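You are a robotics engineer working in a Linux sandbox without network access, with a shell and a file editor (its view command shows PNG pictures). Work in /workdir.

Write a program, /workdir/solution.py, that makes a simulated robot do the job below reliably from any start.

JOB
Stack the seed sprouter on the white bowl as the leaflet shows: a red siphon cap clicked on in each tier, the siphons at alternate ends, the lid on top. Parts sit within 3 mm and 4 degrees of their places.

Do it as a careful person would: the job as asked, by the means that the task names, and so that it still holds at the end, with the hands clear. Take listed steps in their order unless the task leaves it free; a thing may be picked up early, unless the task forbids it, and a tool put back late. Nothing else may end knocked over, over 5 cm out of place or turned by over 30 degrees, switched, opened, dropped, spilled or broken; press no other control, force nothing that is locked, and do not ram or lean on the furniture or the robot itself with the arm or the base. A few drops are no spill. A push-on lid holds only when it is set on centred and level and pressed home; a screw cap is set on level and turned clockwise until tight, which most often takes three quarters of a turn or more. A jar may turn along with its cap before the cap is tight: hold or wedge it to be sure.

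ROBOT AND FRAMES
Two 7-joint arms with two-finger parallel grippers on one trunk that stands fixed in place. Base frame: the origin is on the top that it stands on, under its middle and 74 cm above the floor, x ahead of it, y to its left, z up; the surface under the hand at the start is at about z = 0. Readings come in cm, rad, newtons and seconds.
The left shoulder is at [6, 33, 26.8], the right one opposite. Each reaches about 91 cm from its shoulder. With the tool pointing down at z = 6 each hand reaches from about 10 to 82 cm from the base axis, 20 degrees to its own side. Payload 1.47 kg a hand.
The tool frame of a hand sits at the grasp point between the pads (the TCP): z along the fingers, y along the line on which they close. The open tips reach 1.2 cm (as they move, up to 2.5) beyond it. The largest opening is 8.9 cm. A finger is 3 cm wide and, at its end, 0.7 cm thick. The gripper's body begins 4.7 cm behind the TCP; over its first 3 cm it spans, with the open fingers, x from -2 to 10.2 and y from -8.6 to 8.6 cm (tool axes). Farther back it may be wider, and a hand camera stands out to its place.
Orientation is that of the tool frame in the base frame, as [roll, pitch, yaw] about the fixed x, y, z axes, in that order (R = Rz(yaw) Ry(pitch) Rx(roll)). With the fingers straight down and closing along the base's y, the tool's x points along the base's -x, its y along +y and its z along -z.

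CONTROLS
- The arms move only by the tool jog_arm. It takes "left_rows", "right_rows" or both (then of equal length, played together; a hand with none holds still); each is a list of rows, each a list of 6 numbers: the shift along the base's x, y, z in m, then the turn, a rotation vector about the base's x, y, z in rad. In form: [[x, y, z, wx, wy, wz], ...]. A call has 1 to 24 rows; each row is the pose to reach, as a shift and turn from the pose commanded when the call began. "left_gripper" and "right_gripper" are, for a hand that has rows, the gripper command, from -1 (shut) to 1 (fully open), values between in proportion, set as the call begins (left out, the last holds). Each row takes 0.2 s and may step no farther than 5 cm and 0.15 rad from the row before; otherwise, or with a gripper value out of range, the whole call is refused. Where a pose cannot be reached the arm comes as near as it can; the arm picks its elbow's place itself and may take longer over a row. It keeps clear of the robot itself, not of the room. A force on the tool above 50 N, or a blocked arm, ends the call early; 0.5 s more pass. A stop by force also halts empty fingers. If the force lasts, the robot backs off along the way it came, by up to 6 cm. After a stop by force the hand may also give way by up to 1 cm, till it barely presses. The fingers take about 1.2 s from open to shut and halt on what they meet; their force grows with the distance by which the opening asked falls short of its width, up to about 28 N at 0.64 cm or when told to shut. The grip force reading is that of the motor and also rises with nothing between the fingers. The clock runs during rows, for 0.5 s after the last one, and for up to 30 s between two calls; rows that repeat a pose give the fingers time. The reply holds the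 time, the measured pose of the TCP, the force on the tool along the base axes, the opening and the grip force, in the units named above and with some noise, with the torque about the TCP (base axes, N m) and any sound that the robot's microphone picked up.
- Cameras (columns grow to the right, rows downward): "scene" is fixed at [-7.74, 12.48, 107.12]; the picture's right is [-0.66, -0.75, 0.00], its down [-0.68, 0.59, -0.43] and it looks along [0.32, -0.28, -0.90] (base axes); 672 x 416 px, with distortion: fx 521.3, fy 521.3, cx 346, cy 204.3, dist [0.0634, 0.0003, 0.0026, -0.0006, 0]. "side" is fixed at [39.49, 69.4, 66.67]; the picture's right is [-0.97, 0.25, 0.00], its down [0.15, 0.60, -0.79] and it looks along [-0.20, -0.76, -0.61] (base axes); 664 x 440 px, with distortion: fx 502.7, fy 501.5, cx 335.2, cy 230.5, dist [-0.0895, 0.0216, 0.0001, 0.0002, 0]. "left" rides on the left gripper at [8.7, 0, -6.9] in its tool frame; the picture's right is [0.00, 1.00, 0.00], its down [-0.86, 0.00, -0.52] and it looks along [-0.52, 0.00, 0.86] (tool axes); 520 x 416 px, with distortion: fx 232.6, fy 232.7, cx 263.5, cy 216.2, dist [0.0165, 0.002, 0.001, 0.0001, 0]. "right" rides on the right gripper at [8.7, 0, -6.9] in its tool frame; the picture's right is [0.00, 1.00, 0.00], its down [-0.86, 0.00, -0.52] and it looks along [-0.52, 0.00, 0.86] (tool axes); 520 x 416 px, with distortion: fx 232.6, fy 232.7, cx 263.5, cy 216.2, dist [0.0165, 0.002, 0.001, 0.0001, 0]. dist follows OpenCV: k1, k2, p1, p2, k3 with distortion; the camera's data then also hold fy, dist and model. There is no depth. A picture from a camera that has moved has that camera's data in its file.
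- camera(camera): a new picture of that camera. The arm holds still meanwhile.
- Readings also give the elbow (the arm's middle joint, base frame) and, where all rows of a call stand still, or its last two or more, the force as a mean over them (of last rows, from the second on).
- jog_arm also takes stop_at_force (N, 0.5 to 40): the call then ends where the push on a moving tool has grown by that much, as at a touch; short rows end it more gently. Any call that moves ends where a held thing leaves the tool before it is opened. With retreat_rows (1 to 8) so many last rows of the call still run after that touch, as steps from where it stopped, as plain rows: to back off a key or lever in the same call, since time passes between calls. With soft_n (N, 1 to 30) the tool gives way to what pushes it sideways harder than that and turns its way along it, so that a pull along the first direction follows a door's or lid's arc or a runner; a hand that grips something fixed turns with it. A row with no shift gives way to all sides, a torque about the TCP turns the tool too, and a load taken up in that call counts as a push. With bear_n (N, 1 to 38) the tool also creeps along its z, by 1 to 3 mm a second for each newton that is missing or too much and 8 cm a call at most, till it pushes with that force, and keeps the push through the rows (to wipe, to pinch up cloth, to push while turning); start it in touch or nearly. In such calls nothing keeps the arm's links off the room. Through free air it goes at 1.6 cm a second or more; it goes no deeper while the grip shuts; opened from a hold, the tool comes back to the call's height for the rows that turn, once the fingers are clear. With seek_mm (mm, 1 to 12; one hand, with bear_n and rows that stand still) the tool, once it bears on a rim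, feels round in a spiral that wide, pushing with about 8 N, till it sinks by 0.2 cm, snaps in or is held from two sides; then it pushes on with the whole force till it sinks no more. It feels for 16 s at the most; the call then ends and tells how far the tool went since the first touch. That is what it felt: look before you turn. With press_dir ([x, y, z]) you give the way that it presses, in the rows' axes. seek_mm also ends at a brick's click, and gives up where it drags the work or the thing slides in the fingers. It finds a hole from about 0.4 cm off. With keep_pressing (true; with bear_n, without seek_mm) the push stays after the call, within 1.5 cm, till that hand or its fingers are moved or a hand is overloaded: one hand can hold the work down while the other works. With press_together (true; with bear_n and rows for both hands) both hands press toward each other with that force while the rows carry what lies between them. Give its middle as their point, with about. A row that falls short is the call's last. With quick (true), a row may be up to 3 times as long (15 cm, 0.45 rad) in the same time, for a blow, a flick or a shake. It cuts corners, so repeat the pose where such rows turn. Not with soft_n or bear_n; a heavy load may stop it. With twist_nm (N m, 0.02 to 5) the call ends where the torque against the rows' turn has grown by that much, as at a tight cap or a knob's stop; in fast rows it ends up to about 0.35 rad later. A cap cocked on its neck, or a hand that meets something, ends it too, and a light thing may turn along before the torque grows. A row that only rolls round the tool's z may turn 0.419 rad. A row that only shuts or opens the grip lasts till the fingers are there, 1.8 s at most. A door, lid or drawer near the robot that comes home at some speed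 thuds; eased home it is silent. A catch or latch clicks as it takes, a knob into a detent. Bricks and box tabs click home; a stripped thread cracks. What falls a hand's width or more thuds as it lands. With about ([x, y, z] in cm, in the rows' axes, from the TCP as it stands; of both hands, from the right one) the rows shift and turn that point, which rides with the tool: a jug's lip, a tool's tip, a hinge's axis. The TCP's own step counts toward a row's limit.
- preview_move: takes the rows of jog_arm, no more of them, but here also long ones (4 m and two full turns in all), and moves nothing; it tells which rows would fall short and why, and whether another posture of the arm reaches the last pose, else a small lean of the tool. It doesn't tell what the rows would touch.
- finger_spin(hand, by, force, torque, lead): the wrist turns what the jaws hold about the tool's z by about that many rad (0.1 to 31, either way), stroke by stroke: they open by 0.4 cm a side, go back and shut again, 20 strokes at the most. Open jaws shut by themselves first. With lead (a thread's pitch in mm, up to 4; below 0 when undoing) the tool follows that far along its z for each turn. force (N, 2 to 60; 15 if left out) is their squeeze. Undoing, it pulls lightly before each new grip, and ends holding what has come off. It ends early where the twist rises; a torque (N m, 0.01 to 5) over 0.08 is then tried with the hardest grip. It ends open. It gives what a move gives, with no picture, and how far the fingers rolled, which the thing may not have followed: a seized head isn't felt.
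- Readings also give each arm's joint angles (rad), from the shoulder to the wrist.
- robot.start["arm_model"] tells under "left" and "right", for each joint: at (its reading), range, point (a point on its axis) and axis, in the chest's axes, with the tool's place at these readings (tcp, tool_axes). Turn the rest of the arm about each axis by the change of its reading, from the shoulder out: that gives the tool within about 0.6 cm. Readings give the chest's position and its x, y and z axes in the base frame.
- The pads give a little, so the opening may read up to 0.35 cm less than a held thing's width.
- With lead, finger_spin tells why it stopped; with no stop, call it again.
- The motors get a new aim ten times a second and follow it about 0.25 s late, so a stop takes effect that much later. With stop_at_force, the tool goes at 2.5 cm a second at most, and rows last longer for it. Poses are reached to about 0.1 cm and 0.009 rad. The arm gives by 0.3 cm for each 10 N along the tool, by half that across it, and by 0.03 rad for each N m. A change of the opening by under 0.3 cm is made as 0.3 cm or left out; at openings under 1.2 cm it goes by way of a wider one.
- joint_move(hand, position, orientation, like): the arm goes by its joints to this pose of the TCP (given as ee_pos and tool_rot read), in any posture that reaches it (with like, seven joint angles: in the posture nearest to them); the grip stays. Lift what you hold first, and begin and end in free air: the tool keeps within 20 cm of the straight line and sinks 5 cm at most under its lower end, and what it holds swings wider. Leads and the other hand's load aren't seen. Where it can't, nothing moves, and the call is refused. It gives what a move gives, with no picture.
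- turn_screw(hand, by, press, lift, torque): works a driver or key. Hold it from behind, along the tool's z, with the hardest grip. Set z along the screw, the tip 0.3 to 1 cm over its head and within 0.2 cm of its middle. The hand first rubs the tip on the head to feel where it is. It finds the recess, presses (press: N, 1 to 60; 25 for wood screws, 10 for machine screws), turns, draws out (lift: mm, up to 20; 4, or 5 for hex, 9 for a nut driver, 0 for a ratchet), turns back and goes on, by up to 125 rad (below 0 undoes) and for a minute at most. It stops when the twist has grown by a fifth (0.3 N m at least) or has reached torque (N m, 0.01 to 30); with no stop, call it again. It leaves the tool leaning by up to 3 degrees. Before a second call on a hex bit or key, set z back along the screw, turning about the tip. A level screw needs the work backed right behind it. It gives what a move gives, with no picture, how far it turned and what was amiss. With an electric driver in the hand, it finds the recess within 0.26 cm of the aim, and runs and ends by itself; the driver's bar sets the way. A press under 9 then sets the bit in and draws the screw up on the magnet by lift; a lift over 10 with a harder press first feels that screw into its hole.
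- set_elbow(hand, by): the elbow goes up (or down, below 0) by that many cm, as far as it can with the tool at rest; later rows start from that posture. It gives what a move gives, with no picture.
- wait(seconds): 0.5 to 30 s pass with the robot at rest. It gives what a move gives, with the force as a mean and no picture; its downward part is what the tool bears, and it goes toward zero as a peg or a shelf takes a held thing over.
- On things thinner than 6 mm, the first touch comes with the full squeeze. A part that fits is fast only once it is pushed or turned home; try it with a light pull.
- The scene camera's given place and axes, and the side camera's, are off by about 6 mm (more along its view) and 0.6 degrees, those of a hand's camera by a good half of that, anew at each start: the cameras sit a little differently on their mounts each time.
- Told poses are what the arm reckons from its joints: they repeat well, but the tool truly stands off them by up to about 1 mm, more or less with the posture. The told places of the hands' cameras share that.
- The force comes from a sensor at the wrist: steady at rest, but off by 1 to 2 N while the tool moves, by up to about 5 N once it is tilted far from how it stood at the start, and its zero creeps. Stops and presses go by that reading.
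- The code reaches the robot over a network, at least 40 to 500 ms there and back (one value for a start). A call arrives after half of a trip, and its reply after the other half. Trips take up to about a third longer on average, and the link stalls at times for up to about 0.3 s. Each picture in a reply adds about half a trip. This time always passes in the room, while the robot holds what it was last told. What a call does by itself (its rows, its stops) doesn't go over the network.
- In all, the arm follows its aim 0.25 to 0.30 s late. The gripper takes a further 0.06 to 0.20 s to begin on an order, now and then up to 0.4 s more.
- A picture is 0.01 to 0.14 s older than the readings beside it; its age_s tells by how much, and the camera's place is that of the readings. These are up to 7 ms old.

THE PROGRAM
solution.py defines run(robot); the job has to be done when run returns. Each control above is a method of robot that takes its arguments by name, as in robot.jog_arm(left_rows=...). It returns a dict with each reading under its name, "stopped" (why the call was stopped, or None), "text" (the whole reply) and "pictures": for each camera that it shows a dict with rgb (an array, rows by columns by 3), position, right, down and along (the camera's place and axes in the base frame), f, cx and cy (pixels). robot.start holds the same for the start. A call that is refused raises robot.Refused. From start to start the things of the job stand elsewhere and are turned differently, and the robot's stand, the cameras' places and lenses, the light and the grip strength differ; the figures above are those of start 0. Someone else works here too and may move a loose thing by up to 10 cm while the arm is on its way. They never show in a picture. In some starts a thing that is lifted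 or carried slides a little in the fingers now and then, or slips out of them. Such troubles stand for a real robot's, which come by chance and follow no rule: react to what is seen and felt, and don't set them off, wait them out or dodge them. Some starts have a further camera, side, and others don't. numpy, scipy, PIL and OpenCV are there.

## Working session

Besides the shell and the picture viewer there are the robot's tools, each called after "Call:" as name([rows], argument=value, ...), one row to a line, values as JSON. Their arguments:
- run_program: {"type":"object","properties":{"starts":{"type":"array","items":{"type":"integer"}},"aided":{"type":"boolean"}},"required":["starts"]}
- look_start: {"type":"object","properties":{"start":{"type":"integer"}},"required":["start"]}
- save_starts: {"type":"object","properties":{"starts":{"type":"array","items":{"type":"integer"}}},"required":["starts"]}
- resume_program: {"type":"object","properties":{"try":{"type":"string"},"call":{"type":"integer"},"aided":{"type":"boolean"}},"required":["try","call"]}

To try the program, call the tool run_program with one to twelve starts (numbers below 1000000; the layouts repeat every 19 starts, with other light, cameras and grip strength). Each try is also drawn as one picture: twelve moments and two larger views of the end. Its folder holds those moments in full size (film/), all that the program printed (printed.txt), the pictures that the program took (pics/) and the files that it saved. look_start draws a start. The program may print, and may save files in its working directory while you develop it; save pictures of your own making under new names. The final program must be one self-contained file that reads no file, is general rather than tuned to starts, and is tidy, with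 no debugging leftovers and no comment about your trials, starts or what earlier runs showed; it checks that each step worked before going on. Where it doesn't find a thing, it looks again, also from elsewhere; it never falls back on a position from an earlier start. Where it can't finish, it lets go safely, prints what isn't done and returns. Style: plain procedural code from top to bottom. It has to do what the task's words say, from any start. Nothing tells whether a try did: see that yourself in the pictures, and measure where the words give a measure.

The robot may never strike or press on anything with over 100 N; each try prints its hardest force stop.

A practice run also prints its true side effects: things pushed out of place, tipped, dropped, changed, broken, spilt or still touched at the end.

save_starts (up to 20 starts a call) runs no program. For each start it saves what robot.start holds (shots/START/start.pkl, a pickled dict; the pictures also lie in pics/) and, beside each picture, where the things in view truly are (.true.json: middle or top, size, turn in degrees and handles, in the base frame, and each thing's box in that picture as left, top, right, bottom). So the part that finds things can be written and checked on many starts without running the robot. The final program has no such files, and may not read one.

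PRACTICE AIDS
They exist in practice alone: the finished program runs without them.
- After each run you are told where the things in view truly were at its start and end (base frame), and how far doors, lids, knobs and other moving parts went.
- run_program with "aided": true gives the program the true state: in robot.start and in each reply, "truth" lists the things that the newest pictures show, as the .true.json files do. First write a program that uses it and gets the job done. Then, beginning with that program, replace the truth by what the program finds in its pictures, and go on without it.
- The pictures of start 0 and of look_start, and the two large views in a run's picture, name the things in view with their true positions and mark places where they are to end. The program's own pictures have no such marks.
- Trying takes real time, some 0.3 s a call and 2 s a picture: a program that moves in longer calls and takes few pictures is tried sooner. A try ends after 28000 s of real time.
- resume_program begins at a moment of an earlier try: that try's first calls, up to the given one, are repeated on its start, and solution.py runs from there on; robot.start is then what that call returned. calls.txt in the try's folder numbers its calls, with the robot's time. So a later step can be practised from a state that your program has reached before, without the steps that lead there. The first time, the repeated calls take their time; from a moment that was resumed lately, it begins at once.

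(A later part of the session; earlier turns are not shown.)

Call:
run_program(starts=[0,1,2,3,4,5,6,7,8,9,10,11], aided=true)

```text
start 0: the program ran to its end; ended at 155 s after 96 calls; force stops 0; side effects: none; picture: runs/054_start0/film.png
truly, at the start (base frame, cm): drip bowl middle [23.4, -9.1, 2.4], turned -172.0 degrees; sprouting tier middle [25.7, 9.5, 2.9], turned -138.0 degrees; sprouting tier middle [34.5, 24.0, 2.9], turned -13.0 degrees; sprouting tier middle [29.9, -27.8, 2.9], turned 0.0 degrees; sprouter lid middle [36.8, -45.2, 2.4], turned -164.0 degrees; siphon cap middle [17.7, -28.4, 2.0], turned -90.0 degrees; siphon cap middle [19.1, -32.2, 1.8], turned 22.0 degrees; siphon cap middle [16.7, -36.2, 1.8], turned 101.0 degrees; sprouter leaflet middle [51.9, -10.0, 13.3], turned -93.0 degrees; siphon board middle [26.9, -34.4, 0.5], turned -90.0 degrees; tray board middle [27.7, 14.5, 0.5], turned -102.0 degrees
truly, at the end (base frame, cm): drip bowl middle [23.4, -9.1, 2.4], turned -172.0 degrees; sprouting tier middle [25.7, 9.5, 2.9], turned -138.0 degrees; sprouting tier middle [34.5, 24.0, 2.9], turned -13.0 degrees; sprouting tier middle [34.8, -6.7, 5.0], turned -157.0 degrees; sprouter lid middle [36.8, -45.2, 2.4], turned -164.0 degrees; siphon cap middle [17.7, -28.4, 2.0], turned -90.0 degrees; siphon cap middle [19.1, -32.4, 1.7], turned -66.0 degrees; siphon cap middle [16.9, -36.1, 1.7], turned 16.0 degrees; siphon board middle [26.9, -34.4, 0.5], turned -90.0 degrees; sprouter leaflet middle [51.9, -10.0, 13.3], turned -93.0 degrees; tray board middle [27.7, 14.5, 0.5], turned -102.0 degrees
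FAULT at call 84 [-9.57 -0.77  0.  ] level 0
Traceback (most recent call last):
  File "solution.py", line 2195, in run
    try: _run(rec)
         ~~~~^^^^^
  File "solution.py", line 2090, in run
    while steps and persist(*steps[0][1:]):
                    ~~~~~~~^^^^^^^^^^^^^^^
  File "solution.py", line 2001, in persist
    if succeeds(step, attempt) or succeeds(look_again, kind, attempt):
                                  ~~~~~~~~^^^^^^^^^^^^^^^^^^^^^^^^^^^
  File "solution.py", line 1991, in succeeds
    return action(*arguments)
  File "solution.py", line 2142, in look_again
    if state["astray"] is not None: raise RuntimeError("astray")
                                    ^^^^^^^^^^^^^^^^^^^^^^^^^^^^
RuntimeError: astray

cpu 3.5

start 1: the program ran to its end; ended at 315 s after 211 calls; force stops 0; side effects: none; picture: runs/054_start1/film.png
truly, at the start (base frame, cm): drip bowl middle [32.2, 5.1, 2.4], turned -122.0 degrees; sprouting tier middle [34.6, 23.4, 2.9], turned -3.0 degrees; sprouting tier middle [35.3, 36.6, 2.9], turned -3.0 degrees; sprouting tier middle [34.9, -12.8, 2.9], turned 0.0 degrees; sprouter lid middle [40.2, -32.6, 2.3], turned 108.0 degrees; siphon cap middle [22.9, -10.1, 1.8], turned -130.0 degrees; siphon cap middle [22.7, -19.4, 2.0], turned -90.0 degrees; siphon cap middle [26.9, -23.8, 1.8], turned -1.0 degrees; siphon board middle [31.9, -19.4, 0.5], turned -90.0 degrees; tray board middle [35.0, 30.0, 0.5], turned -93.0 degrees; sprouter leaflet middle [57.8, 2.5, 13.3], turned -88.0 degrees
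truly, at the end (base frame, cm): drip bowl middle [32.2, 5.1, 2.4], turned -122.0 degrees; sprouting tier middle [32.4, 5.0, 9.6], turned 57.0 degrees; sprouting tier middle [22.6, 9.2, 2.0], turned -122.0 degrees; sprouting tier middle [32.3, 5.1, 6.2], turned -122.0 degrees; sprouter lid middle [40.2, -32.6, 2.3], turned 108.0 degrees; siphon cap middle [22.9, -10.3, 1.7], turned -64.0 degrees; siphon cap middle [22.7, -19.4, 2.0], turned -90.0 degrees; siphon cap middle [26.9, -23.6, 1.7], turned 86.0 degrees; tray board middle [35.0, 30.0, 0.5], turned -93.0 degrees; sprouter leaflet middle [57.8, 2.5, 13.3], turned -88.0 degrees; siphon board middle [31.9, -19.4, 0.5], turned -90.0 degrees
FAULT at call 171 [ 0.21 -8.28  0.  ] level 2
Traceback (most recent call last):
  File "solution.py", line 2195, in run
    try: _run(rec)
         ~~~~^^^^^
  File "solution.py", line 2090, in run
    while steps and persist(*steps[0][1:]):
                    ~~~~~~~^^^^^^^^^^^^^^^
  File "solution.py", line 2001, in persist
    if succeeds(step, attempt) or succeeds(look_again, kind, attempt):
                                  ~~~~~~~~^^^^^^^^^^^^^^^^^^^^^^^^^^^
  File "solution.py", line 1991, in succeeds
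    return action(*arguments)
  File "solution.py", line 2147, in look_again
    raise RuntimeError("stop")
RuntimeError: stop

cpu 5.6

start 2: the program ran to its end; ended at 273 s after 187 calls; force stops 0; side effects: none; picture: runs/054_start2/film.png
truly, at the start (base frame, cm): drip bowl middle [40.4, -4.9, 2.4], turned 72.0 degrees; sprouting tier middle [36.6, 13.7, 2.9], turned 0.0 degrees; sprouting tier middle [32.2, 28.8, 2.9], turned 46.0 degrees; sprouting tier middle [39.9, -22.8, 2.9], turned 0.0 degrees; sprouter lid middle [43.1, -39.7, 2.4], turned 108.0 degrees; siphon cap middle [29.3, -24.1, 1.8], turned 12.0 degrees; siphon cap middle [28.1, -32.3, 1.8], turned -153.0 degrees; siphon cap middle [22.8, -35.8, 1.1], turned -156.0 degrees; siphon board middle [36.9, -29.4, 0.5], turned -90.0 degrees; sprouter leaflet middle [62.0, -8.0, 13.3], turned -88.0 degrees; tray board middle [36.6, 20.3, 0.5], turned -90.0 degrees
truly, at the end (base frame, cm): drip bowl middle [40.4, -4.9, 2.4], turned 72.0 degrees; sprouting tier middle [40.3, -5.0, 9.6], turned -108.0 degrees; sprouting tier middle [47.4, 6.3, 7.4], turned 86.0 degrees; sprouting tier middle [40.3, -4.9, 6.2], turned 72.0 degrees; sprouter lid middle [43.1, -39.7, 2.4], turned 108.0 degrees; siphon cap middle [29.4, -24.2, 1.7], turned -77.0 degrees; siphon cap middle [28.2, -32.5, 1.7], turned -64.0 degrees; siphon cap middle [22.8, -35.8, 1.1], turned -156.0 degrees; sprouter leaflet middle [62.0, -8.0, 13.3], turned -88.0 degrees; tray board middle [36.6, 20.3, 0.5], turned -90.0 degrees
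FAULT at call 156 [ 9.88 -0.61  0.  ] level 2
Traceback (most recent call last):
  File "solution.py", line 2195, in run
    try: _run(rec)
         ~~~~^^^^^
  File "solution.py", line 2090, in run
    while steps and persist(*steps[0][1:]):
                    ~~~~~~~^^^^^^^^^^^^^^^
  File "solution.py", line 2001, in persist
    if succeeds(step, attempt) or succeeds(look_again, kind, attempt):
                                  ~~~~~~~~^^^^^^^^^^^^^^^^^^^^^^^^^^^
  File "solution.py", line 1991, in succeeds
    return action(*arguments)
  File "solution.py", line 2147, in look_again
    raise RuntimeError("stop")
RuntimeError: stop

cpu 5.3

start 3: the program ran to its end; ended at 256 s after 175 calls; force stops 0; side effects: none; picture: runs/054_start3/film.png
truly, at the start (base frame, cm): drip bowl middle [38.8, -7.0, 2.4], turned -170.0 degrees; sprouting tier middle [34.8, 10.2, 2.9], turned -8.0 degrees; sprouting tier middle [36.9, 30.9, 2.9], turned -105.0 degrees; sprouting tier middle [39.9, -22.8, 2.9], turned 0.0 degrees; sprouter lid middle [43.2, -41.3, 2.4], turned -57.0 degrees; siphon cap middle [29.0, -20.4, 1.8], turned 62.0 degrees; siphon cap middle [27.7, -29.4, 2.0], turned -90.0 degrees; siphon cap middle [20.6, -35.3, 0.9], turned 68.0 degrees; sprouter leaflet middle [62.8, -2.1, 13.3], turned -90.0 degrees; siphon board middle [36.9, -29.4, 0.5], turned -90.0 degrees; tray board middle [37.8, 19.9, 0.5], turned -93.0 degrees
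truly, at the end (base frame, cm): drip bowl middle [38.8, -7.0, 2.4], turned -170.0 degrees; sprouting tier middle [38.9, -7.2, 9.6], turned 11.0 degrees; sprouting tier middle [32.9, 0.9, 5.0], turned -169.0 degrees; sprouting tier middle [38.8, -7.1, 6.2], turned -169.0 degrees; sprouter lid middle [43.2, -41.3, 2.4], turned -57.0 degrees; siphon cap middle [29.1, -20.5, 1.7], turned -25.0 degrees; siphon cap middle [27.7, -29.4, 2.0], turned -90.0 degrees; siphon cap middle [20.6, -35.3, 0.9], turned 68.0 degrees; tray board middle [37.8, 19.9, 0.5], turned -93.0 degrees; sprouter leaflet middle [62.8, -2.1, 13.3], turned -90.0 degrees; siphon board middle [36.9, -29.4, 0.5], turned -90.0 degrees
FAULT at call 150 [ 2.13 -7.9   0.  ] level 2
Traceback (most recent call last):
  File "solution.py", line 2195, in run
    try: _run(rec)
         ~~~~^^^^^
  File "solution.py", line 2090, in run
    while steps and persist(*steps[0][1:]):
                    ~~~~~~~^^^^^^^^^^^^^^^
  File "solution.py", line 2001, in persist
    if succeeds(step, attempt) or succeeds(look_again, kind, attempt):
                                  ~~~~~~~~^^^^^^^^^^^^^^^^^^^^^^^^^^^
  File "solution.py", line 1991, in succeeds
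    return action(*arguments)
  File "solution.py", line 2147, in look_again
    raise RuntimeError("stop")
RuntimeError: stop

cpu 5.3

start 4: the program ran to its end; ended at 204 s after 121 calls; force stops 0; side effects: none; picture: runs/054_start4/film.png
truly, at the start (base frame, cm): drip bowl middle [33.4, 5.2, 2.4], turned 113.0 degrees; sprouting tier middle [37.0, 22.6, 2.9], turned -2.0 degrees; sprouting tier middle [41.7, 40.7, 2.9], turned 73.0 degrees; sprouting tier middle [39.9, -12.8, 2.9], turned 0.0 degrees; sprouter lid middle [42.6, -28.3, 2.4], turned -82.0 degrees; siphon cap middle [27.6, -9.3, 1.8], turned -87.0 degrees; siphon cap middle [29.5, -17.8, 1.8], turned -26.0 degrees; siphon cap middle [23.1, -21.6, 1.1], turned -171.0 degrees; siphon board middle [36.9, -19.4, 0.5], turned -90.0 degrees; tray board middle [37.3, 29.2, 0.5], turned -92.0 degrees; sprouter leaflet middle [62.5, 13.1, 13.3], turned -92.0 degrees
truly, at the end (base frame, cm): drip bowl middle [33.4, 5.2, 2.4], turned 113.0 degrees; sprouting tier middle [37.0, 22.6, 2.9], turned -2.0 degrees; sprouting tier middle [41.7, 40.7, 2.9], turned 73.0 degrees; sprouting tier middle [37.5, -6.6, 5.1], turned 112.0 degrees; sprouter lid middle [42.6, -28.3, 2.4], turned -82.0 degrees; siphon cap middle [27.8, -9.3, 1.7], turned -2.0 degrees; siphon cap middle [29.5, -17.7, 1.7], turned 61.0 degrees; siphon cap middle [23.1, -21.6, 1.1], turned -171.0 degrees; siphon board middle [36.9, -19.4, 0.5], turned -90.0 degrees; sprouter leaflet middle [62.5, 13.1, 13.3], turned -92.0 degrees
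FAULT at call 92 [-10.49   1.     0.  ] level 0
Traceback (most recent call last):
  File "solution.py", line 2195, in run
    try: _run(rec)
         ~~~~^^^^^
  File "solution.py", line 2090, in run
    while steps and persist(*steps[0][1:]):
                    ~~~~~~~^^^^^^^^^^^^^^^
  File "solution.py", line 2001, in persist
    if succeeds(step, attempt) or succeeds(look_again, kind, attempt):
                                  ~~~~~~~~^^^^^^^^^^^^^^^^^^^^^^^^^^^
  File "solution.py", line 1991, in succeeds
    return action(*arguments)
  File "solution.py", line 2147, in look_again
    raise RuntimeError("stop")
RuntimeError: stop

cpu 4.0

start 5: the program ran to its end; ended at 210 s after 157 calls; force stops 0; side effects: none; picture: runs/054_start5/film.png
truly, at the start (base frame, cm): drip bowl middle [36.8, 4.9, 2.4], turned -73.0 degrees; sprouting tier middle [33.8, 25.0, 2.9], turned 169.0 degrees; sprouting tier middle [44.7, 39.6, 2.9], turned 170.0 degrees; sprouting tier middle [39.9, -12.8, 2.9], turned 0.0 degrees; sprouter lid middle [42.4, -30.6, 2.4], turned 69.0 degrees; siphon cap middle [27.7, -13.4, 2.0], turned -90.0 degrees; siphon cap middle [30.8, -20.3, 1.8], turned 79.0 degrees; siphon cap middle [22.1, -29.7, 0.8], turned 57.0 degrees; sprouter leaflet middle [63.2, 1.0, 13.3], turned -91.0 degrees; siphon board middle [36.9, -19.4, 0.5], turned -90.0 degrees; tray board middle [39.0, 30.6, 0.5], turned -100.0 degrees
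truly, at the end (base frame, cm): drip bowl middle [36.8, 4.9, 2.4], turned -73.0 degrees; sprouting tier middle [46.4, 8.5, 2.0], turned 107.0 degrees; sprouting tier middle [44.7, 39.6, 2.9], turned 170.0 degrees; sprouting tier middle [36.7, 4.8, 6.2], turned -73.0 degrees; sprouter lid middle [42.4, -30.6, 2.4], turned 69.0 degrees; siphon cap middle [27.7, -13.4, 2.0], turned -90.0 degrees; siphon cap middle [31.0, -20.2, 1.7], turned 44.0 degrees; siphon cap middle [22.1, -29.7, 0.8], turned 57.0 degrees; sprouter leaflet middle [63.2, 1.0, 13.3], turned -91.0 degrees; tray board middle [39.0, 30.6, 0.5], turned -100.0 degrees; siphon board middle [36.9, -19.4, 0.5], turned -90.0 degrees
FAULT at call 123 [ 1.53 -7.65  0.  ] level 1
Traceback (most recent call last):
  File "solution.py", line 2195, in run
    try: _run(rec)
         ~~~~^^^^^
  File "solution.py", line 2090, in run
    while steps and persist(*steps[0][1:]):
                    ~~~~~~~^^^^^^^^^^^^^^^
  File "solution.py", line 2001, in persist
    if succeeds(step, attempt) or succeeds(look_again, kind, attempt):
                                  ~~~~~~~~^^^^^^^^^^^^^^^^^^^^^^^^^^^
  File "solution.py", line 1991, in succeeds
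    return action(*arguments)
  File "solution.py", line 2147, in look_again
    raise RuntimeError("stop")
RuntimeError: stop

cpu 4.6

start 6: the program ran to its end; ended at 237 s after 147 calls; force stops 0; side effects: none; picture: runs/054_start6/film.png
truly, at the start (base frame, cm): drip bowl middle [33.2, -3.4, 2.4], turned -72.0 degrees; sprouting tier middle [32.0, 18.6, 2.9], turned 10.0 degrees; sprouting tier middle [33.2, 30.3, 2.9], turned 10.0 degrees; sprouting tier middle [39.0, -22.3, 2.9], turned 6.0 degrees; sprouter lid middle [38.7, -42.0, 2.3], turned -16.0 degrees; siphon cap middle [28.9, -23.3, 1.8], turned 41.0 degrees; siphon cap middle [28.0, -29.0, 1.8], turned 22.0 degrees; siphon cap middle [19.5, -39.4, 0.9], turned -34.0 degrees; siphon board middle [36.6, -29.2, 0.5], turned -84.0 degrees; sprouter leaflet middle [62.2, -0.7, 13.3], turned -93.0 degrees; tray board middle [34.4, 23.8, 0.5], turned -80.0 degrees
truly, at the end (base frame, cm): drip bowl middle [33.2, -3.4, 2.4], turned -72.0 degrees; sprouting tier middle [30.0, 9.4, 6.6], turned 106.0 degrees; sprouting tier middle [33.2, 30.3, 2.9], turned 10.0 degrees; sprouting tier middle [33.3, -3.5, 6.2], turned -72.0 degrees; sprouter lid middle [38.7, -42.0, 2.3], turned -16.0 degrees; siphon cap middle [29.1, -23.2, 1.7], turned 36.0 degrees; siphon cap middle [28.2, -28.9, 1.7], turned 18.0 degrees; siphon cap middle [19.5, -39.4, 0.9], turned -34.0 degrees; tray board middle [34.4, 23.8, 0.5], turned -80.0 degrees; sprouter leaflet middle [62.2, -0.7, 13.3], turned -93.0 degrees
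FAULT at call 121 [11.76 -1.23  0.  ] level 1
Traceback (most recent call last):
  File "solution.py", line 2195, in run
    try: _run(rec)
         ~~~~^^^^^
  File "solution.py", line 2090, in run
    while steps and persist(*steps[0][1:]):
                    ~~~~~~~^^^^^^^^^^^^^^^
  File "solution.py", line 2001, in persist
    if succeeds(step, attempt) or succeeds(look_again, kind, attempt):
                                  ~~~~~~~~^^^^^^^^^^^^^^^^^^^^^^^^^^^
  File "solution.py", line 1991, in succeeds
    return action(*arguments)
  File "solution.py", line 2147, in look_again
    raise RuntimeError("stop")
RuntimeError: stop

cpu 4.8

start 7: the program ran to its end; ended at 223 s after 143 calls; force stops 0; side effects: none; picture: runs/054_start7/film.png
truly, at the start (base frame, cm): drip bowl middle [34.5, -4.8, 2.4], turned -89.0 degrees; sprouting tier middle [38.2, 12.4, 2.9], turned 25.0 degrees; sprouting tier middle [32.4, 31.3, 2.9], turned 33.0 degrees; sprouting tier middle [39.9, -22.4, 2.9], turned 2.0 degrees; sprouter lid middle [40.7, -44.1, 2.1], turned -36.0 degrees; siphon cap middle [29.0, -17.5, 1.7], turned 67.0 degrees; siphon cap middle [27.9, -29.3, 2.0], turned -88.0 degrees; siphon cap middle [21.7, -36.1, 0.9], turned 56.0 degrees; sprouter leaflet middle [62.7, 0.7, 13.3], turned -90.0 degrees; siphon board middle [37.1, -29.0, 0.5], turned -88.0 degrees; tray board middle [34.9, 20.0, 0.5], turned -86.0 degrees
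truly, at the end (base frame, cm): drip bowl middle [34.5, -4.8, 2.4], turned -89.0 degrees; sprouting tier middle [44.9, -4.1, 2.0], turned 93.0 degrees; sprouting tier middle [32.4, 31.3, 2.9], turned 33.0 degrees; sprouting tier middle [34.4, -4.8, 6.2], turned -88.0 degrees; sprouter lid middle [40.7, -44.2, 2.1], turned -37.0 degrees; siphon cap middle [29.0, -17.5, 1.7], turned 67.0 degrees; siphon cap middle [27.9, -29.3, 2.0], turned -88.0 degrees; siphon cap middle [21.7, -36.1, 0.9], turned 56.0 degrees; sprouter leaflet middle [62.7, 0.7, 13.3], turned -90.0 degrees; siphon board middle [37.1, -29.0, 0.5], turned -88.0 degrees; tray board middle [34.9, 20.0, 0.5], turned -86.0 degrees
FAULT at call 118 [-0.45 -7.33  0.  ] level 1
Traceback (most recent call last):
  File "solution.py", line 2195, in run
    try: _run(rec)
         ~~~~^^^^^
  File "solution.py", line 2090, in run
    while steps and persist(*steps[0][1:]):
                    ~~~~~~~^^^^^^^^^^^^^^^
  File "solution.py", line 2001, in persist
    if succeeds(step, attempt) or succeeds(look_again, kind, attempt):
                                  ~~~~~~~~^^^^^^^^^^^^^^^^^^^^^^^^^^^
  File "solution.py", line 1991, in succeeds
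    return action(*arguments)
  File "solution.py", line 2147, in look_again
    raise RuntimeError("stop")
RuntimeError: stop

cpu 5.0

start 8: the program ran to its end; ended at 242 s after 158 calls; force stops 0; side effects: none; picture: runs/054_start8/film.png
truly, at the start (base frame, cm): drip bowl middle [26.4, 11.2, 2.4], turned -37.0 degrees; sprouting tier middle [26.9, 28.0, 2.9], turned 0.0 degrees; sprouting tier middle [30.4, 46.3, 2.9], turned -162.0 degrees; sprouting tier middle [30.0, -7.1, 2.9], turned 0.0 degrees; sprouter lid middle [29.6, -23.4, 2.4], turned -55.0 degrees; siphon cap middle [19.3, -1.8, 1.8], turned 57.0 degrees; siphon cap middle [17.8, -13.7, 2.0], turned -90.0 degrees; siphon cap middle [10.7, -23.7, 0.9], turned 44.0 degrees; sprouter leaflet middle [51.0, 11.7, 13.3], turned -92.0 degrees; siphon board middle [27.0, -13.7, 0.5], turned -90.0 degrees; tray board middle [26.9, 34.6, 0.5], turned -90.0 degrees
truly, at the end (base frame, cm): drip bowl middle [26.4, 11.2, 2.4], turned -37.0 degrees; sprouting tier middle [26.9, 28.0, 2.9], turned 0.0 degrees; sprouting tier middle [30.4, 46.3, 2.9], turned -162.0 degrees; sprouting tier middle [34.5, 5.1, 5.5], turned -25.0 degrees; sprouter lid middle [29.6, -23.4, 2.4], turned -55.0 degrees; siphon cap middle [19.4, -1.9, 1.7], turned -32.0 degrees; siphon cap middle [17.8, -13.7, 2.0], turned -90.0 degrees; siphon cap middle [10.7, -23.7, 0.9], turned 44.0 degrees; siphon board middle [27.0, -13.7, 0.5], turned -90.0 degrees; sprouter leaflet middle [51.0, 11.7, 13.3], turned -92.0 degrees; tray board middle [26.9, 34.6, 0.5], turned -90.0 degrees
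FAULT at call 122 [ 9.36 -0.88  0.  ] level 0
Traceback (most recent call last):
  File "solution.py", line 2195, in run
    try: _run(rec)
         ~~~~^^^^^
  File "solution.py", line 2090, in run
    while steps and persist(*steps[0][1:]):
                    ~~~~~~~^^^^^^^^^^^^^^^
  File "solution.py", line 2001, in persist
    if succeeds(step, attempt) or succeeds(look_again, kind, attempt):
                                  ~~~~~~~~^^^^^^^^^^^^^^^^^^^^^^^^^^^
  File "solution.py", line 1991, in succeeds
    return action(*arguments)
  File "solution.py", line 2147, in look_again
    raise RuntimeError("stop")
RuntimeError: stop

cpu 4.6

start 9: the program ran to its end; ended at 213 s after 145 calls; force stops 0; side effects: none; picture: runs/054_start9/film.png
truly, at the start (base frame, cm): drip bowl middle [33.0, -4.8, 2.4], turned -54.0 degrees; sprouting tier middle [36.6, 12.5, 2.9], turned -2.0 degrees; sprouting tier middle [45.4, 27.3, 2.9], turned 72.0 degrees; sprouting tier middle [39.9, -22.8, 2.9], turned 0.0 degrees; sprouter lid middle [37.8, -40.4, 2.4], turned -156.0 degrees; siphon cap middle [29.7, -20.1, 1.8], turned -38.0 degrees; siphon cap middle [30.0, -28.4, 1.8], turned 63.0 degrees; siphon cap middle [19.0, -36.2, 0.9], turned -165.0 degrees; tray board middle [36.8, 19.1, 0.5], turned -92.0 degrees; sprouter leaflet middle [61.3, -8.2, 13.3], turned -88.0 degrees; siphon board middle [36.9, -29.4, 0.5], turned -90.0 degrees
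truly, at the end (base frame, cm): drip bowl middle [33.0, -4.8, 2.4], turned -54.0 degrees; sprouting tier middle [23.0, 9.2, 2.6], turned 155.0 degrees; sprouting tier middle [45.4, 27.3, 2.9], turned 72.0 degrees; sprouting tier middle [33.0, -4.9, 6.2], turned -54.0 degrees; sprouter lid middle [37.8, -40.4, 2.4], turned -156.0 degrees; siphon cap middle [29.8, -19.9, 1.7], turned 51.0 degrees; siphon cap middle [30.1, -28.5, 1.7], turned -25.0 degrees; siphon cap middle [19.0, -36.2, 0.9], turned -165.0 degrees; tray board middle [36.8, 19.1, 0.5], turned -92.0 degrees; sprouter leaflet middle [61.3, -8.2, 13.3], turned -88.0 degrees
FAULT at call 117 [11.96  1.89  0.  ] level 1
Traceback (most recent call last):
  File "solution.py", line 2195, in run
    try: _run(rec)
         ~~~~^^^^^
  File "solution.py", line 2090, in run
    while steps and persist(*steps[0][1:]):
                    ~~~~~~~^^^^^^^^^^^^^^^
  File "solution.py", line 2001, in persist
    if succeeds(step, attempt) or succeeds(look_again, kind, attempt):
                                  ~~~~~~~~^^^^^^^^^^^^^^^^^^^^^^^^^^^
  File "solution.py", line 1991, in succeeds
    return action(*arguments)
  File "solution.py", line 2147, in look_again
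    raise RuntimeError("stop")
RuntimeError: stop

cpu 4.3

start 10: the program ran to its end; ended at 348 s after 257 calls; force stops 0; side effects: none; picture: runs/054_start10/film.png
truly, at the start (base frame, cm): drip bowl middle [23.8, 5.0, 2.4], turned 103.0 degrees; sprouting tier middle [28.6, 21.7, 2.9], turned 4.0 degrees; sprouting tier middle [27.6, 34.8, 2.9], turned 4.0 degrees; sprouting tier middle [29.9, -12.6, 2.9], turned -2.0 degrees; sprouter lid middle [32.1, -32.5, 2.3], turned 163.0 degrees; siphon cap middle [17.7, -12.8, 2.0], turned -92.0 degrees; siphon cap middle [18.1, -20.7, 1.8], turned -111.0 degrees; siphon cap middle [10.3, -23.3, 0.9], turned -70.0 degrees; sprouter leaflet middle [51.4, 7.0, 13.3], turned -87.0 degrees; siphon board middle [26.7, -19.1, 0.5], turned -92.0 degrees; tray board middle [28.1, 28.2, 0.5], turned -86.0 degrees
truly, at the end (base frame, cm): drip bowl middle [23.8, 5.0, 2.4], turned 103.0 degrees; sprouting tier middle [23.7, 5.0, 9.6], turned -76.0 degrees; sprouting tier middle [34.8, 5.4, 2.0], turned 107.0 degrees; sprouting tier middle [23.7, 5.0, 6.2], turned 103.0 degrees; sprouter lid middle [32.1, -32.5, 2.3], turned 163.0 degrees; siphon cap middle [17.7, -12.8, 2.0], turned -92.0 degrees; siphon cap middle [18.2, -20.9, 1.7], turned -61.0 degrees; siphon cap middle [10.3, -23.3, 0.9], turned -70.0 degrees; sprouter leaflet middle [51.4, 7.0, 13.3], turned -87.0 degrees; siphon board middle [26.7, -19.1, 0.5], turned -92.0 degrees; tray board middle [28.1, 28.2, 0.5], turned -86.0 degrees
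FAULT at call 221 [-2.57 -7.41  0.  ] level 2
Traceback (most recent call last):
  File "solution.py", line 2195, in run
    try: _run(rec)
         ~~~~^^^^^
  File "solution.py", line 2090, in run
    while steps and persist(*steps[0][1:]):
                    ~~~~~~~^^^^^^^^^^^^^^^
  File "solution.py", line 2001, in persist
    if succeeds(step, attempt) or succeeds(look_again, kind, attempt):
                                  ~~~~~~~~^^^^^^^^^^^^^^^^^^^^^^^^^^^
  File "solution.py", line 1991, in succeeds
    return action(*arguments)
  File "solution.py", line 2147, in look_again
    raise RuntimeError("stop")
RuntimeError: stop

cpu 6.5

start 11: the program ran to its end; ended at 385 s after 300 calls; force stops 0; side effects: none; picture: runs/054_start11/film.png
truly, at the start (base frame, cm): drip bowl middle [25.6, 9.7, 2.4], turned -99.0 degrees; sprouting tier middle [27.2, 26.9, 2.9], turned -5.0 degrees; sprouting tier middle [27.7, 44.7, 2.9], turned -77.0 degrees; sprouting tier middle [31.1, -7.7, 2.9], turned -1.0 degrees; sprouter lid middle [32.0, -24.8, 2.4], turned 12.0 degrees; siphon cap middle [21.0, -6.4, 1.8], turned 60.0 degrees; siphon cap middle [18.8, -14.1, 2.0], turned -91.0 degrees; siphon cap middle [10.9, -21.4, 0.9], turned -134.0 degrees; sprouter leaflet middle [49.7, 21.4, 13.3], turned -90.0 degrees; siphon board middle [28.0, -14.3, 0.5], turned -91.0 degrees; tray board middle [27.8, 33.5, 0.5], turned -95.0 degrees
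truly, at the end (base frame, cm): drip bowl middle [25.6, 9.7, 2.4], turned -99.0 degrees; sprouting tier middle [25.8, 9.7, 9.6], turned 82.0 degrees; sprouting tier middle [15.5, 11.9, 2.0], turned -98.0 degrees; sprouting tier middle [25.7, 9.7, 6.2], turned -98.0 degrees; sprouter lid middle [32.0, -24.8, 2.4], turned 12.0 degrees; siphon cap middle [21.2, -6.5, 1.7], turned -28.0 degrees; siphon cap middle [18.8, -14.1, 2.0], turned -91.0 degrees; siphon cap middle [10.9, -21.4, 0.9], turned -134.0 degrees; tray board middle [27.8, 33.5, 0.5], turned -95.0 degrees; sprouter leaflet middle [49.7, 21.4, 13.3], turned -90.0 degrees; siphon board middle [28.0, -14.3, 0.5], turned -91.0 degrees
FAULT at call 232 [-0.2  -7.26  0.  ] level 2
Traceback (most recent call last):
  File "solution.py", line 2195, in run
    try: _run(rec)
         ~~~~^^^^^
  File "solution.py", line 2090, in run
    while steps and persist(*steps[0][1:]):
                    ~~~~~~~^^^^^^^^^^^^^^^
  File "solution.py", line 2001, in persist
    if succeeds(step, attempt) or succeeds(look_again, kind, attempt):
                                  ~~~~~~~~^^^^^^^^^^^^^^^^^^^^^^^^^^^
  File "solution.py", line 1991, in succeeds
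    return action(*arguments)
  File "solution.py", line 2147, in look_again
    raise RuntimeError("stop")
RuntimeError: stop

cpu 7.0
```

```bash
cd /workdir && ls && wc -l src/*.py /tmp/final_050.py && diff -r src /tmp/src_048 | head -80
```

```text
build.py
dev_audit.py
dev_balls.py
dev_bowls.py
dev_bowls2.py
dev_c7.py
dev_c8.py
dev_cam.py
dev_capdrops.py
dev_carry.py
dev_cov.py
dev_drift.py
dev_ends.py
dev_ends2.py
dev_ends3.py
dev_env.py
dev_fit0.py
dev_foot.py
dev_h1.py
dev_h2.py
dev_h3.py
dev_held.py
dev_kin.py
dev_l2.py
dev_leaf.py
dev_leaf2.py
dev_like.py
dev_list.py
dev_log.sh
dev_m.py
dev_near.py
dev_pic.py
dev_plan.py
dev_rand.py
dev_reach.py
dev_ref.py
dev_rel.py
dev_retry.py
dev_set.py
dev_show.py
dev_slips.py
dev_sph.py
dev_sub.py
dev_sum.py
dev_swing.py
dev_swing2.py
dev_swing3.py
dev_t1.py
dev_tape.py
dev_v1.py
dev_v2.py
dev_v3.py
dev_wrap.py
dev_x.py
ends.pkl
ex1.py
ex10.py
ex11.py
ex2.py
ex3.py
ex4.py
ex5.py
ex6.py
ex7.py
ex8.py
ex9.py
ex_ends.py
ex_fault.py
ex_first.py
ex_nocaps.py
ex_tumble.py
ex_up.py
ex_views.py
lib0.py
lib1.py
lib2.py
pics
runs
shots
solution.py
src
start0
v
   131 src/a_head.py
   460 src/b_motion.py
   428 src/c_vision.py
   296 src/d_look.py
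   350 src/e_handle.py
   288 src/f_caps.py
   131 src/g_run.py
  2058 /tmp/final_050.py
  4142 total
diff -r src/e_handle.py /tmp/src_048/e_handle.py
231d230
<     Held by an end wall, a tier is hard to measure, so that mostly serves to get it out of a tight place.
241,242c240
<         spots += [(DETOUR, [end * (HALF_LENGTH - WALL / 2), aside, -2.0], yaw)
<                   for end, aside in ((-1, 0), (-1, 2), (-1, -2), (1, 2), (1, -2)) for yaw in (90, -90)]
---
>         spots += [(3.5, [WALL / 2 - HALF_LENGTH, 0, -2.0], yaw) for yaw in (90, -90)]
```

```bash
cd /workdir && cp /tmp/final_050.py solution.py && cat src/a_head.py src/g_run.py
```

```text
"""Stack the seed sprouter on its bowl in the leaflet's order: tier, cap, tier, cap, tier, cap, lid.

Lengths are in cm, forces in N.  A thing is a dict with its kind, its place p and its axes R.
The origin of a bowl or tier is the middle of its rim, with x toward the (first) siphon; that of
the lid is the middle of its upper face; that of a cap is its middle, with z toward its shut end.
"""
import cv2
import numpy as np
from scipy.ndimage import gaussian_filter1d, map_coordinates
from scipy.optimize import least_squares
from scipy.spatial.distance import cdist
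from scipy.spatial.transform import Rotation

# ---------------------------------------------------------------- the parts

HALF_LENGTH, HALF_WIDTH, CORNER = 7.5, 5.0, 1.6
WALL = 0.28
BOWL_HEIGHT = 4.8
TIER_RISE = 3.4             # from rim to rim in the stack
FOOT = 0.6                  # how far a tier or the lid reaches into the rim below it
LID_PLATE = 0.3
KNOB_RADIUS, KNOB_HEIGHT = 1.1, 2.0
CAP_RADIUS, CAP_HALF = 0.85, 1.1
SPIGOT = np.array([4.85, 0.0, -3.2])     # the cap's seat in a tier
BOARD = 0.9
LEAFLET_HALF, LEAFLET_SLOPE, LEAFLET_HEIGHT = 21.0, 13.5, 26.5
LEAFLET_DEPTH = 19.3        # with its stand, which reaches nearly to the back wall
SHELF_DEPTH, SHELF_HEIGHT = 22.5, 72.0      # on that wall, with room to spare; its brackets slope down to the wall
COLOUR = {"bowl": "white", "tier": "green", "lid": "white", "cap": "red"}
# How far a standing thing's place (cm) and turn (rad) may be off a rough sighting.
STANDING = {"bowl": (3, 3, 0.05, 1e-3, 1e-3, 0.2), "tier": (3, 3, 0.5, 0.01, 0.01, 0.2),
            "lid": (3, 3, 0.7, 0.1, 0.1, 0.2)}
# The same for a held thing, along and about the tool's axes.
SLIDE = {"tier": (0.4, 0.05, 0.3, 0.01, 0.06, 0.005), "lid": (0.3, 0.1, 0.2, 0.005, 0.05, 0.05),
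         "cap": (0.15, 0.04, 0.15, 0.001, 0.001, 0.001)}
OPEN_GAP = {"bowl": 2.5, "tier": 2.5, "lid": 4.2, "cap": 3.2}
HELD_GAP = {"tier": (0.12, 0.6), "lid": (1.5, 2.7), "cap": (1.3, 2.95)}
# Where to aim, off the measured seat, as long as a part does not go in.
NUDGES = ((0, 0), (0, 0), (0.14, 0.12), (-0.14, -0.12), (0.14, -0.12), (-0.14, 0.12))
DEPTH = {"bowl": BOWL_HEIGHT, "tier": TIER_RISE + FOOT, "lid": LID_PLATE + FOOT}

# ---------------------------------------------------------------- the robot

HANDS = ("right", "left")
MIRROR = {"left": -1.0, "right": 1.0}
SHOULDER = {"left": np.array([6.0, 33.0, 26.8]), "right": np.array([6.0, -33.0, 26.8])}
LINKS = np.array([[0, 0, 0], [0, 0, 0], [0, 0, 29.3], [5.25, 0, 0], [-7.75, 0, 34.25], [0, 0, 0], [-7.6, 0, 9.7]])
JOINT_MIN = np.array([-3.05, -1.4, -1.6, 0.45, -2.1, 0.0, -3.05])
JOINT_MAX = np.array([3.05, 2.05, 1.6, 3.159, 2.1, 3.10, 3.05])
JOINT_SPARE = np.array([0.25, 0.35, 0.25, 0.14, 0.2, 0.15, 0.25])
SELF_ROOM = 3.6             # the robot keeps this far from its own links
FOOT_ROOM = 8.4             # and a hand this far from the axis of either arm's foot
LOW_SLACK = 0.6             # low over the table its finger tips may come nearer by this much
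# Balls that fill the right arm (the left one mirrors it): link, place in the link's frame, radius.
ARM_BALLS = np.array([
    (0, 0, 0, -28.8, 5.0), (0, 0, 0, -22, 4.8), (0, 0, 0, -17, 4.6), (0, 0, 0, -12, 4.6), (0, 0, 0, -6, 4.8),
    (0, 0, 0, 0, 5), (1, 0, 7.5, 0, 5), (1, 0, 7.5, 6, 4.6), (1, 0, 7.5, 12, 5), (1, 0, 0, 12, 5),
    (1, 0, 0, 18, 4.6), (2, 2, 0, -6, 5), (2, 2.5, 0.5, -1, 7.5), (3, 0, -7.5, 0, 4.8), (3, -7.75, -7.5, 7.75, 4.8),
    (3, -7.75, 0, 8, 4.8), (3, -7.75, 0, 14, 4.2), (4, 0, 0, -15, 4.2), (4, 0, -3, -10, 3.6), (4, 0, -7, -5, 3.4),
    (4, 0, -7, 0, 4), (5, 0, 0, 0, 4.2), (5, 0, 3, 0, 4), (5, -7.6, 0, -3, 4.6), (5, -7.6, 0, 4, 4.2)])
# The post between the arms, as balls in the base frame.
POST_BALLS = np.array([(0, 0, 0, 6), (5, 0, 9, 4.5), (0, 0, 9, 4.5), (-7, 0, 9, 4.5)]
                      + [(-0.255 * (z - 10), 0, z, 3) for z in range(14, 75, 4)])
CAMERA_PLACE = np.array([8.66, 0.0, -6.88])         # in the tool frame
CAMERA_SLANT = 31.1
CAMERA_ALONG = np.array([-np.sin(np.radians(CAMERA_SLANT)), 0.0, np.cos(np.radians(CAMERA_SLANT))])
CAMERA_DOWN = np.cross(CAMERA_ALONG, [0.0, 1.0, 0.0])
MOUNT_DOUBT = np.array([0.25, 0.25, 0.5, 0.005, 0.005, 0.005])
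ARM_DOUBT = 0.04            # how far the tool may stand off its told place
LOOKOUT = np.array([0.0, -0.95, 0.0, 2.42, 0.2, 1.42, 0.0])
PARKED = np.array([0.0, -0.7, 0.0, 1.7, 0.0, 2.0, 0.0])
BLUR = 0.25                 # pixels
WIDE = 8.9
PAD_HALF = 1.5
LEANS = (-40, -30, -15, 0, 15, 30, 45, 50, 60)      # of the tool, in degrees, at which it can work on the table
DETOUR = 15.0               # the cost of a grip with which a thing has to be set down and taken again
SAFE_HEIGHT = 5.6           # over all that lies loose on the table
STACK_ROOM = 2.2            # kept round the stack on the way, since a held part may slide lower
LOW_HEIGHT = 3.3            # over the loose caps; a cap is carried no higher than it has to be
UP = np.array([0.0, 0.0, 1.0])

# What the program knows: the newest readings, the cameras' corrections and the things on the table.
state = {}


def turn(axis, degrees):
    return Rotation.from_euler(axis, degrees, degrees=True).as_matrix()


def unit(v):
    return v / np.maximum(np.linalg.norm(v, axis=-1, keepdims=True), 1e-9)


def heading_of(v):
    return np.degrees(np.arctan2(v[1], v[0]))


def yaw_of(R):
    return heading_of(R[:, 0])


def tilt_of(R):
    return np.degrees(np.arccos(np.clip(R[2, 2], -1, 1)))


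def angle_between(A, B):
    return np.degrees(Rotation.from_matrix(A @ B.T).magnitude())


def wrap(degrees):
    return (degrees + 180) % 360 - 180


def thing(kind, p, R):
    return {"kind": kind, "p": np.array(p, float), "R": np.array(R, float)}


def tool_axes(yaw, lean=0.0):
    """Fingers down, camera toward yaw; a lean above 0 raises the camera's side."""
    return turn("z", yaw) @ turn("y", -lean) @ np.diag([1.0, -1.0, -1.0])


def tip_reach(gap):
    """How far the finger tips stand beyond the TCP at this opening."""
    return np.sqrt(5.5 ** 2 - (gap / 2 - 0.9) ** 2) - 3.0


def other(hand):
    return "left" if hand == "right" else "right"


# ---------------------------------------------------------------- the job

def look_again(kind, attempt):
    """After a failed step: put down what is held and find everything anew; tells whether the step is done after all."""
    for hand in HANDS:
        put_back(hand)
    if kind == "cap":
        check_cap()
    elif kind is not None and check_top(kind, attempt, max(HANDS, key=busy_penalty)):
        return True
    if attempt % 4 == 3 or not survey():
        survey(thorough=True)
    if state["astray"] is not None:
        astray = state["astray"]
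        for item in obstacles():
            if item["kind"] == kind and np.linalg.norm((item["p"] - astray["p"])[:2]) < (2 if kind == "cap" else 7):
                forget(item)
        if kind == "lid":
            state["lid"] = astray
        else:
            state[kind + "s"].append(astray)
    return False


def succeeds(action, *arguments):
    """An action has also failed where the robot refuses a call, or where a picture holds too little to compute with."""
    try:
        return action(*arguments)
    except (state["robot"].Refused, ValueError) as trouble:
        print("An action was broken off:", trouble)
        return False


def persist(step, kind, tries):
    """Try a step till it is seen to have worked."""
    for attempt in range(tries):
        log("STEP", step.__name__, attempt, "level", state["level"])
        if succeeds(step, attempt) or succeeds(look_again, kind, attempt):
            state["astray"] = None
            return True
    return False


def bowl_cramped():
    """Whether the empty bowl stands so near to the robot that a hand could hardly reach one of the spigots."""
    plans = []
    for level in (1, 2, 3):
        state["level"] = level
        plans += [choose(hand, seat_options(pressed_cap()), OPEN_GAP["cap"]) for hand in HANDS]
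    state["level"] = 0
    log("  spigots", [plan and round(plan["cost"], 1) for plan in plans])
    return any(plan is None or plan["cost"] > 1.5 for plan in plans)


def shift_bowl(shift):
    """Pinch the bowl's wall and carry it just over the boards; tells whether it is then seen to stand well."""
    bowl = state["bowl"]
    options = [{**option, "route": [(p + shift, R) for p, R in option["route"][::-1]] + option["route"]}
               for option in tray_grips(bowl)]
    plan = cheapest(choose(hand, options, OPEN_GAP["bowl"], spare=[bowl]) for hand in HANDS)
    log("  bowl grip", plan and (plan["hand"], plan["cost"], plan["load"]["p"], plan["posture"]))
    if not (plan and travel(plan)):
        return False
    hand = plan["hand"]
    set_gap(hand, plan["gap"])
    if not find_stack(take_picture(hand)) or np.linalg.norm(state["bowl"]["p"] - bowl["p"]) > 0.7:
        return False
    p, R = tool_for(bowl, plan["load"])
    if settle(hand, *plan["route"][-1]) and lower(hand, p, R) < 0.3:
        set_gap(hand, 0)
        for share in (1.0, 0.8, 0.6, 0.0):
            rise(hand, p[2] + BOARD + 0.4 - pose(hand)[0][2], pace=0.3)
            stopped = jog(hand, p + share * shift + UP * (BOARD + 0.4), R, pace=0.5, stop_at_force=4.0)
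            if lower(hand, np.r_[pose(hand)[0][:2], p[2] - 0.2], R) < BOARD - 0.1 or stopped:
                break
        state["bowl"] = {**bowl, "p": bowl["p"] + (pose(hand)[0] - p) * [1, 1, 0]}
    let_go(hand)
    view = look_down(state["bowl"]["p"], 18)
    return view is not None and find_stack(view) and not bowl_cramped()


def get_ready(attempt):
    """Find the parts, learn how the hand cameras sit, and see which way round the bowl stands.

    A bowl that someone has pushed too near to the robot is put back where it stood.
    """
    if attempt == 0 and not survey():
        return False
    state["first"] = state["first"] or state["bowl"]
    for hand in HANDS:
        if state["bowl"] is None or not (state["mount"][hand].any() or calibrate(hand)):
            return False
    log("dot", state["dot"])
    if state["dot"] < 0:
        state["bowl"]["R"] = state["bowl"]["R"] @ turn("z", 180)
        state["dot"] *= -1
    back = (state["first"]["p"] - state["bowl"]["p"]) * [1, 1, 0]
    return np.linalg.norm(back) < 3 or attempt > 4 or not bowl_cramped() or shift_bowl(back)


def withdraw(hand):
    """Set down what the hand may still hold and take it clear of the work."""
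    put_back(hand)
    return go_to(hand, LOOKOUT)


def run(robot):
    state.update(
        robot=robot, read=dict(robot.start), heard="", load={hand: None for hand in HANDS}, taken=None,
        # the cameras: the wood's colour in each, and how each sits off its told place
        wood={}, mount={hand: np.zeros(6) for hand in HANDS},
        # the things; astray is one that lies unseated on the stack
        bowl=None, leaflet=None, lid=None, tiers=[], caps=[], astray=None,
        # the bowl as it first stood, and the places where tiers and lid have stood
        first=None, places=[],
        # the stack: tiers on it, caps clicked home, a cap on the top spigot, its axis, the side of its blue dot
        level=0, clicked=0, capped=False, plumb=None, dot=0.0,
        # grips and postures that did not work
        failed=[], unreached={hand: [] for hand in HANDS})
    # Till the walls are seen, the arms go no farther out than they stand at the start.
    centres, radii = robot_balls("right", joints("right"), WIDE)[:2]
    state.update(front=62.0, side=min(-47.0, (centres[0, :, 1] - radii).min() - 0.5))
    steps = [("finding the parts", get_ready, None, 6)]
    for number in (1, 2, 3):
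        steps += [(f"tier {number}", stack_tier, "tier", 8), (f"the cap of tier {number}", fit_siphon, "cap", 12)]
    steps.append(("the lid", close_lid, "lid", 8))
    while steps and persist(*steps[0][1:]):
        steps.pop(0)
    for hand in sorted(HANDS, key=busy_penalty):
        succeeds(withdraw, hand)
    print("Not done: " + ", ".join(step[0] for step in steps) + "." if steps else "The sprouter is stacked.")
```

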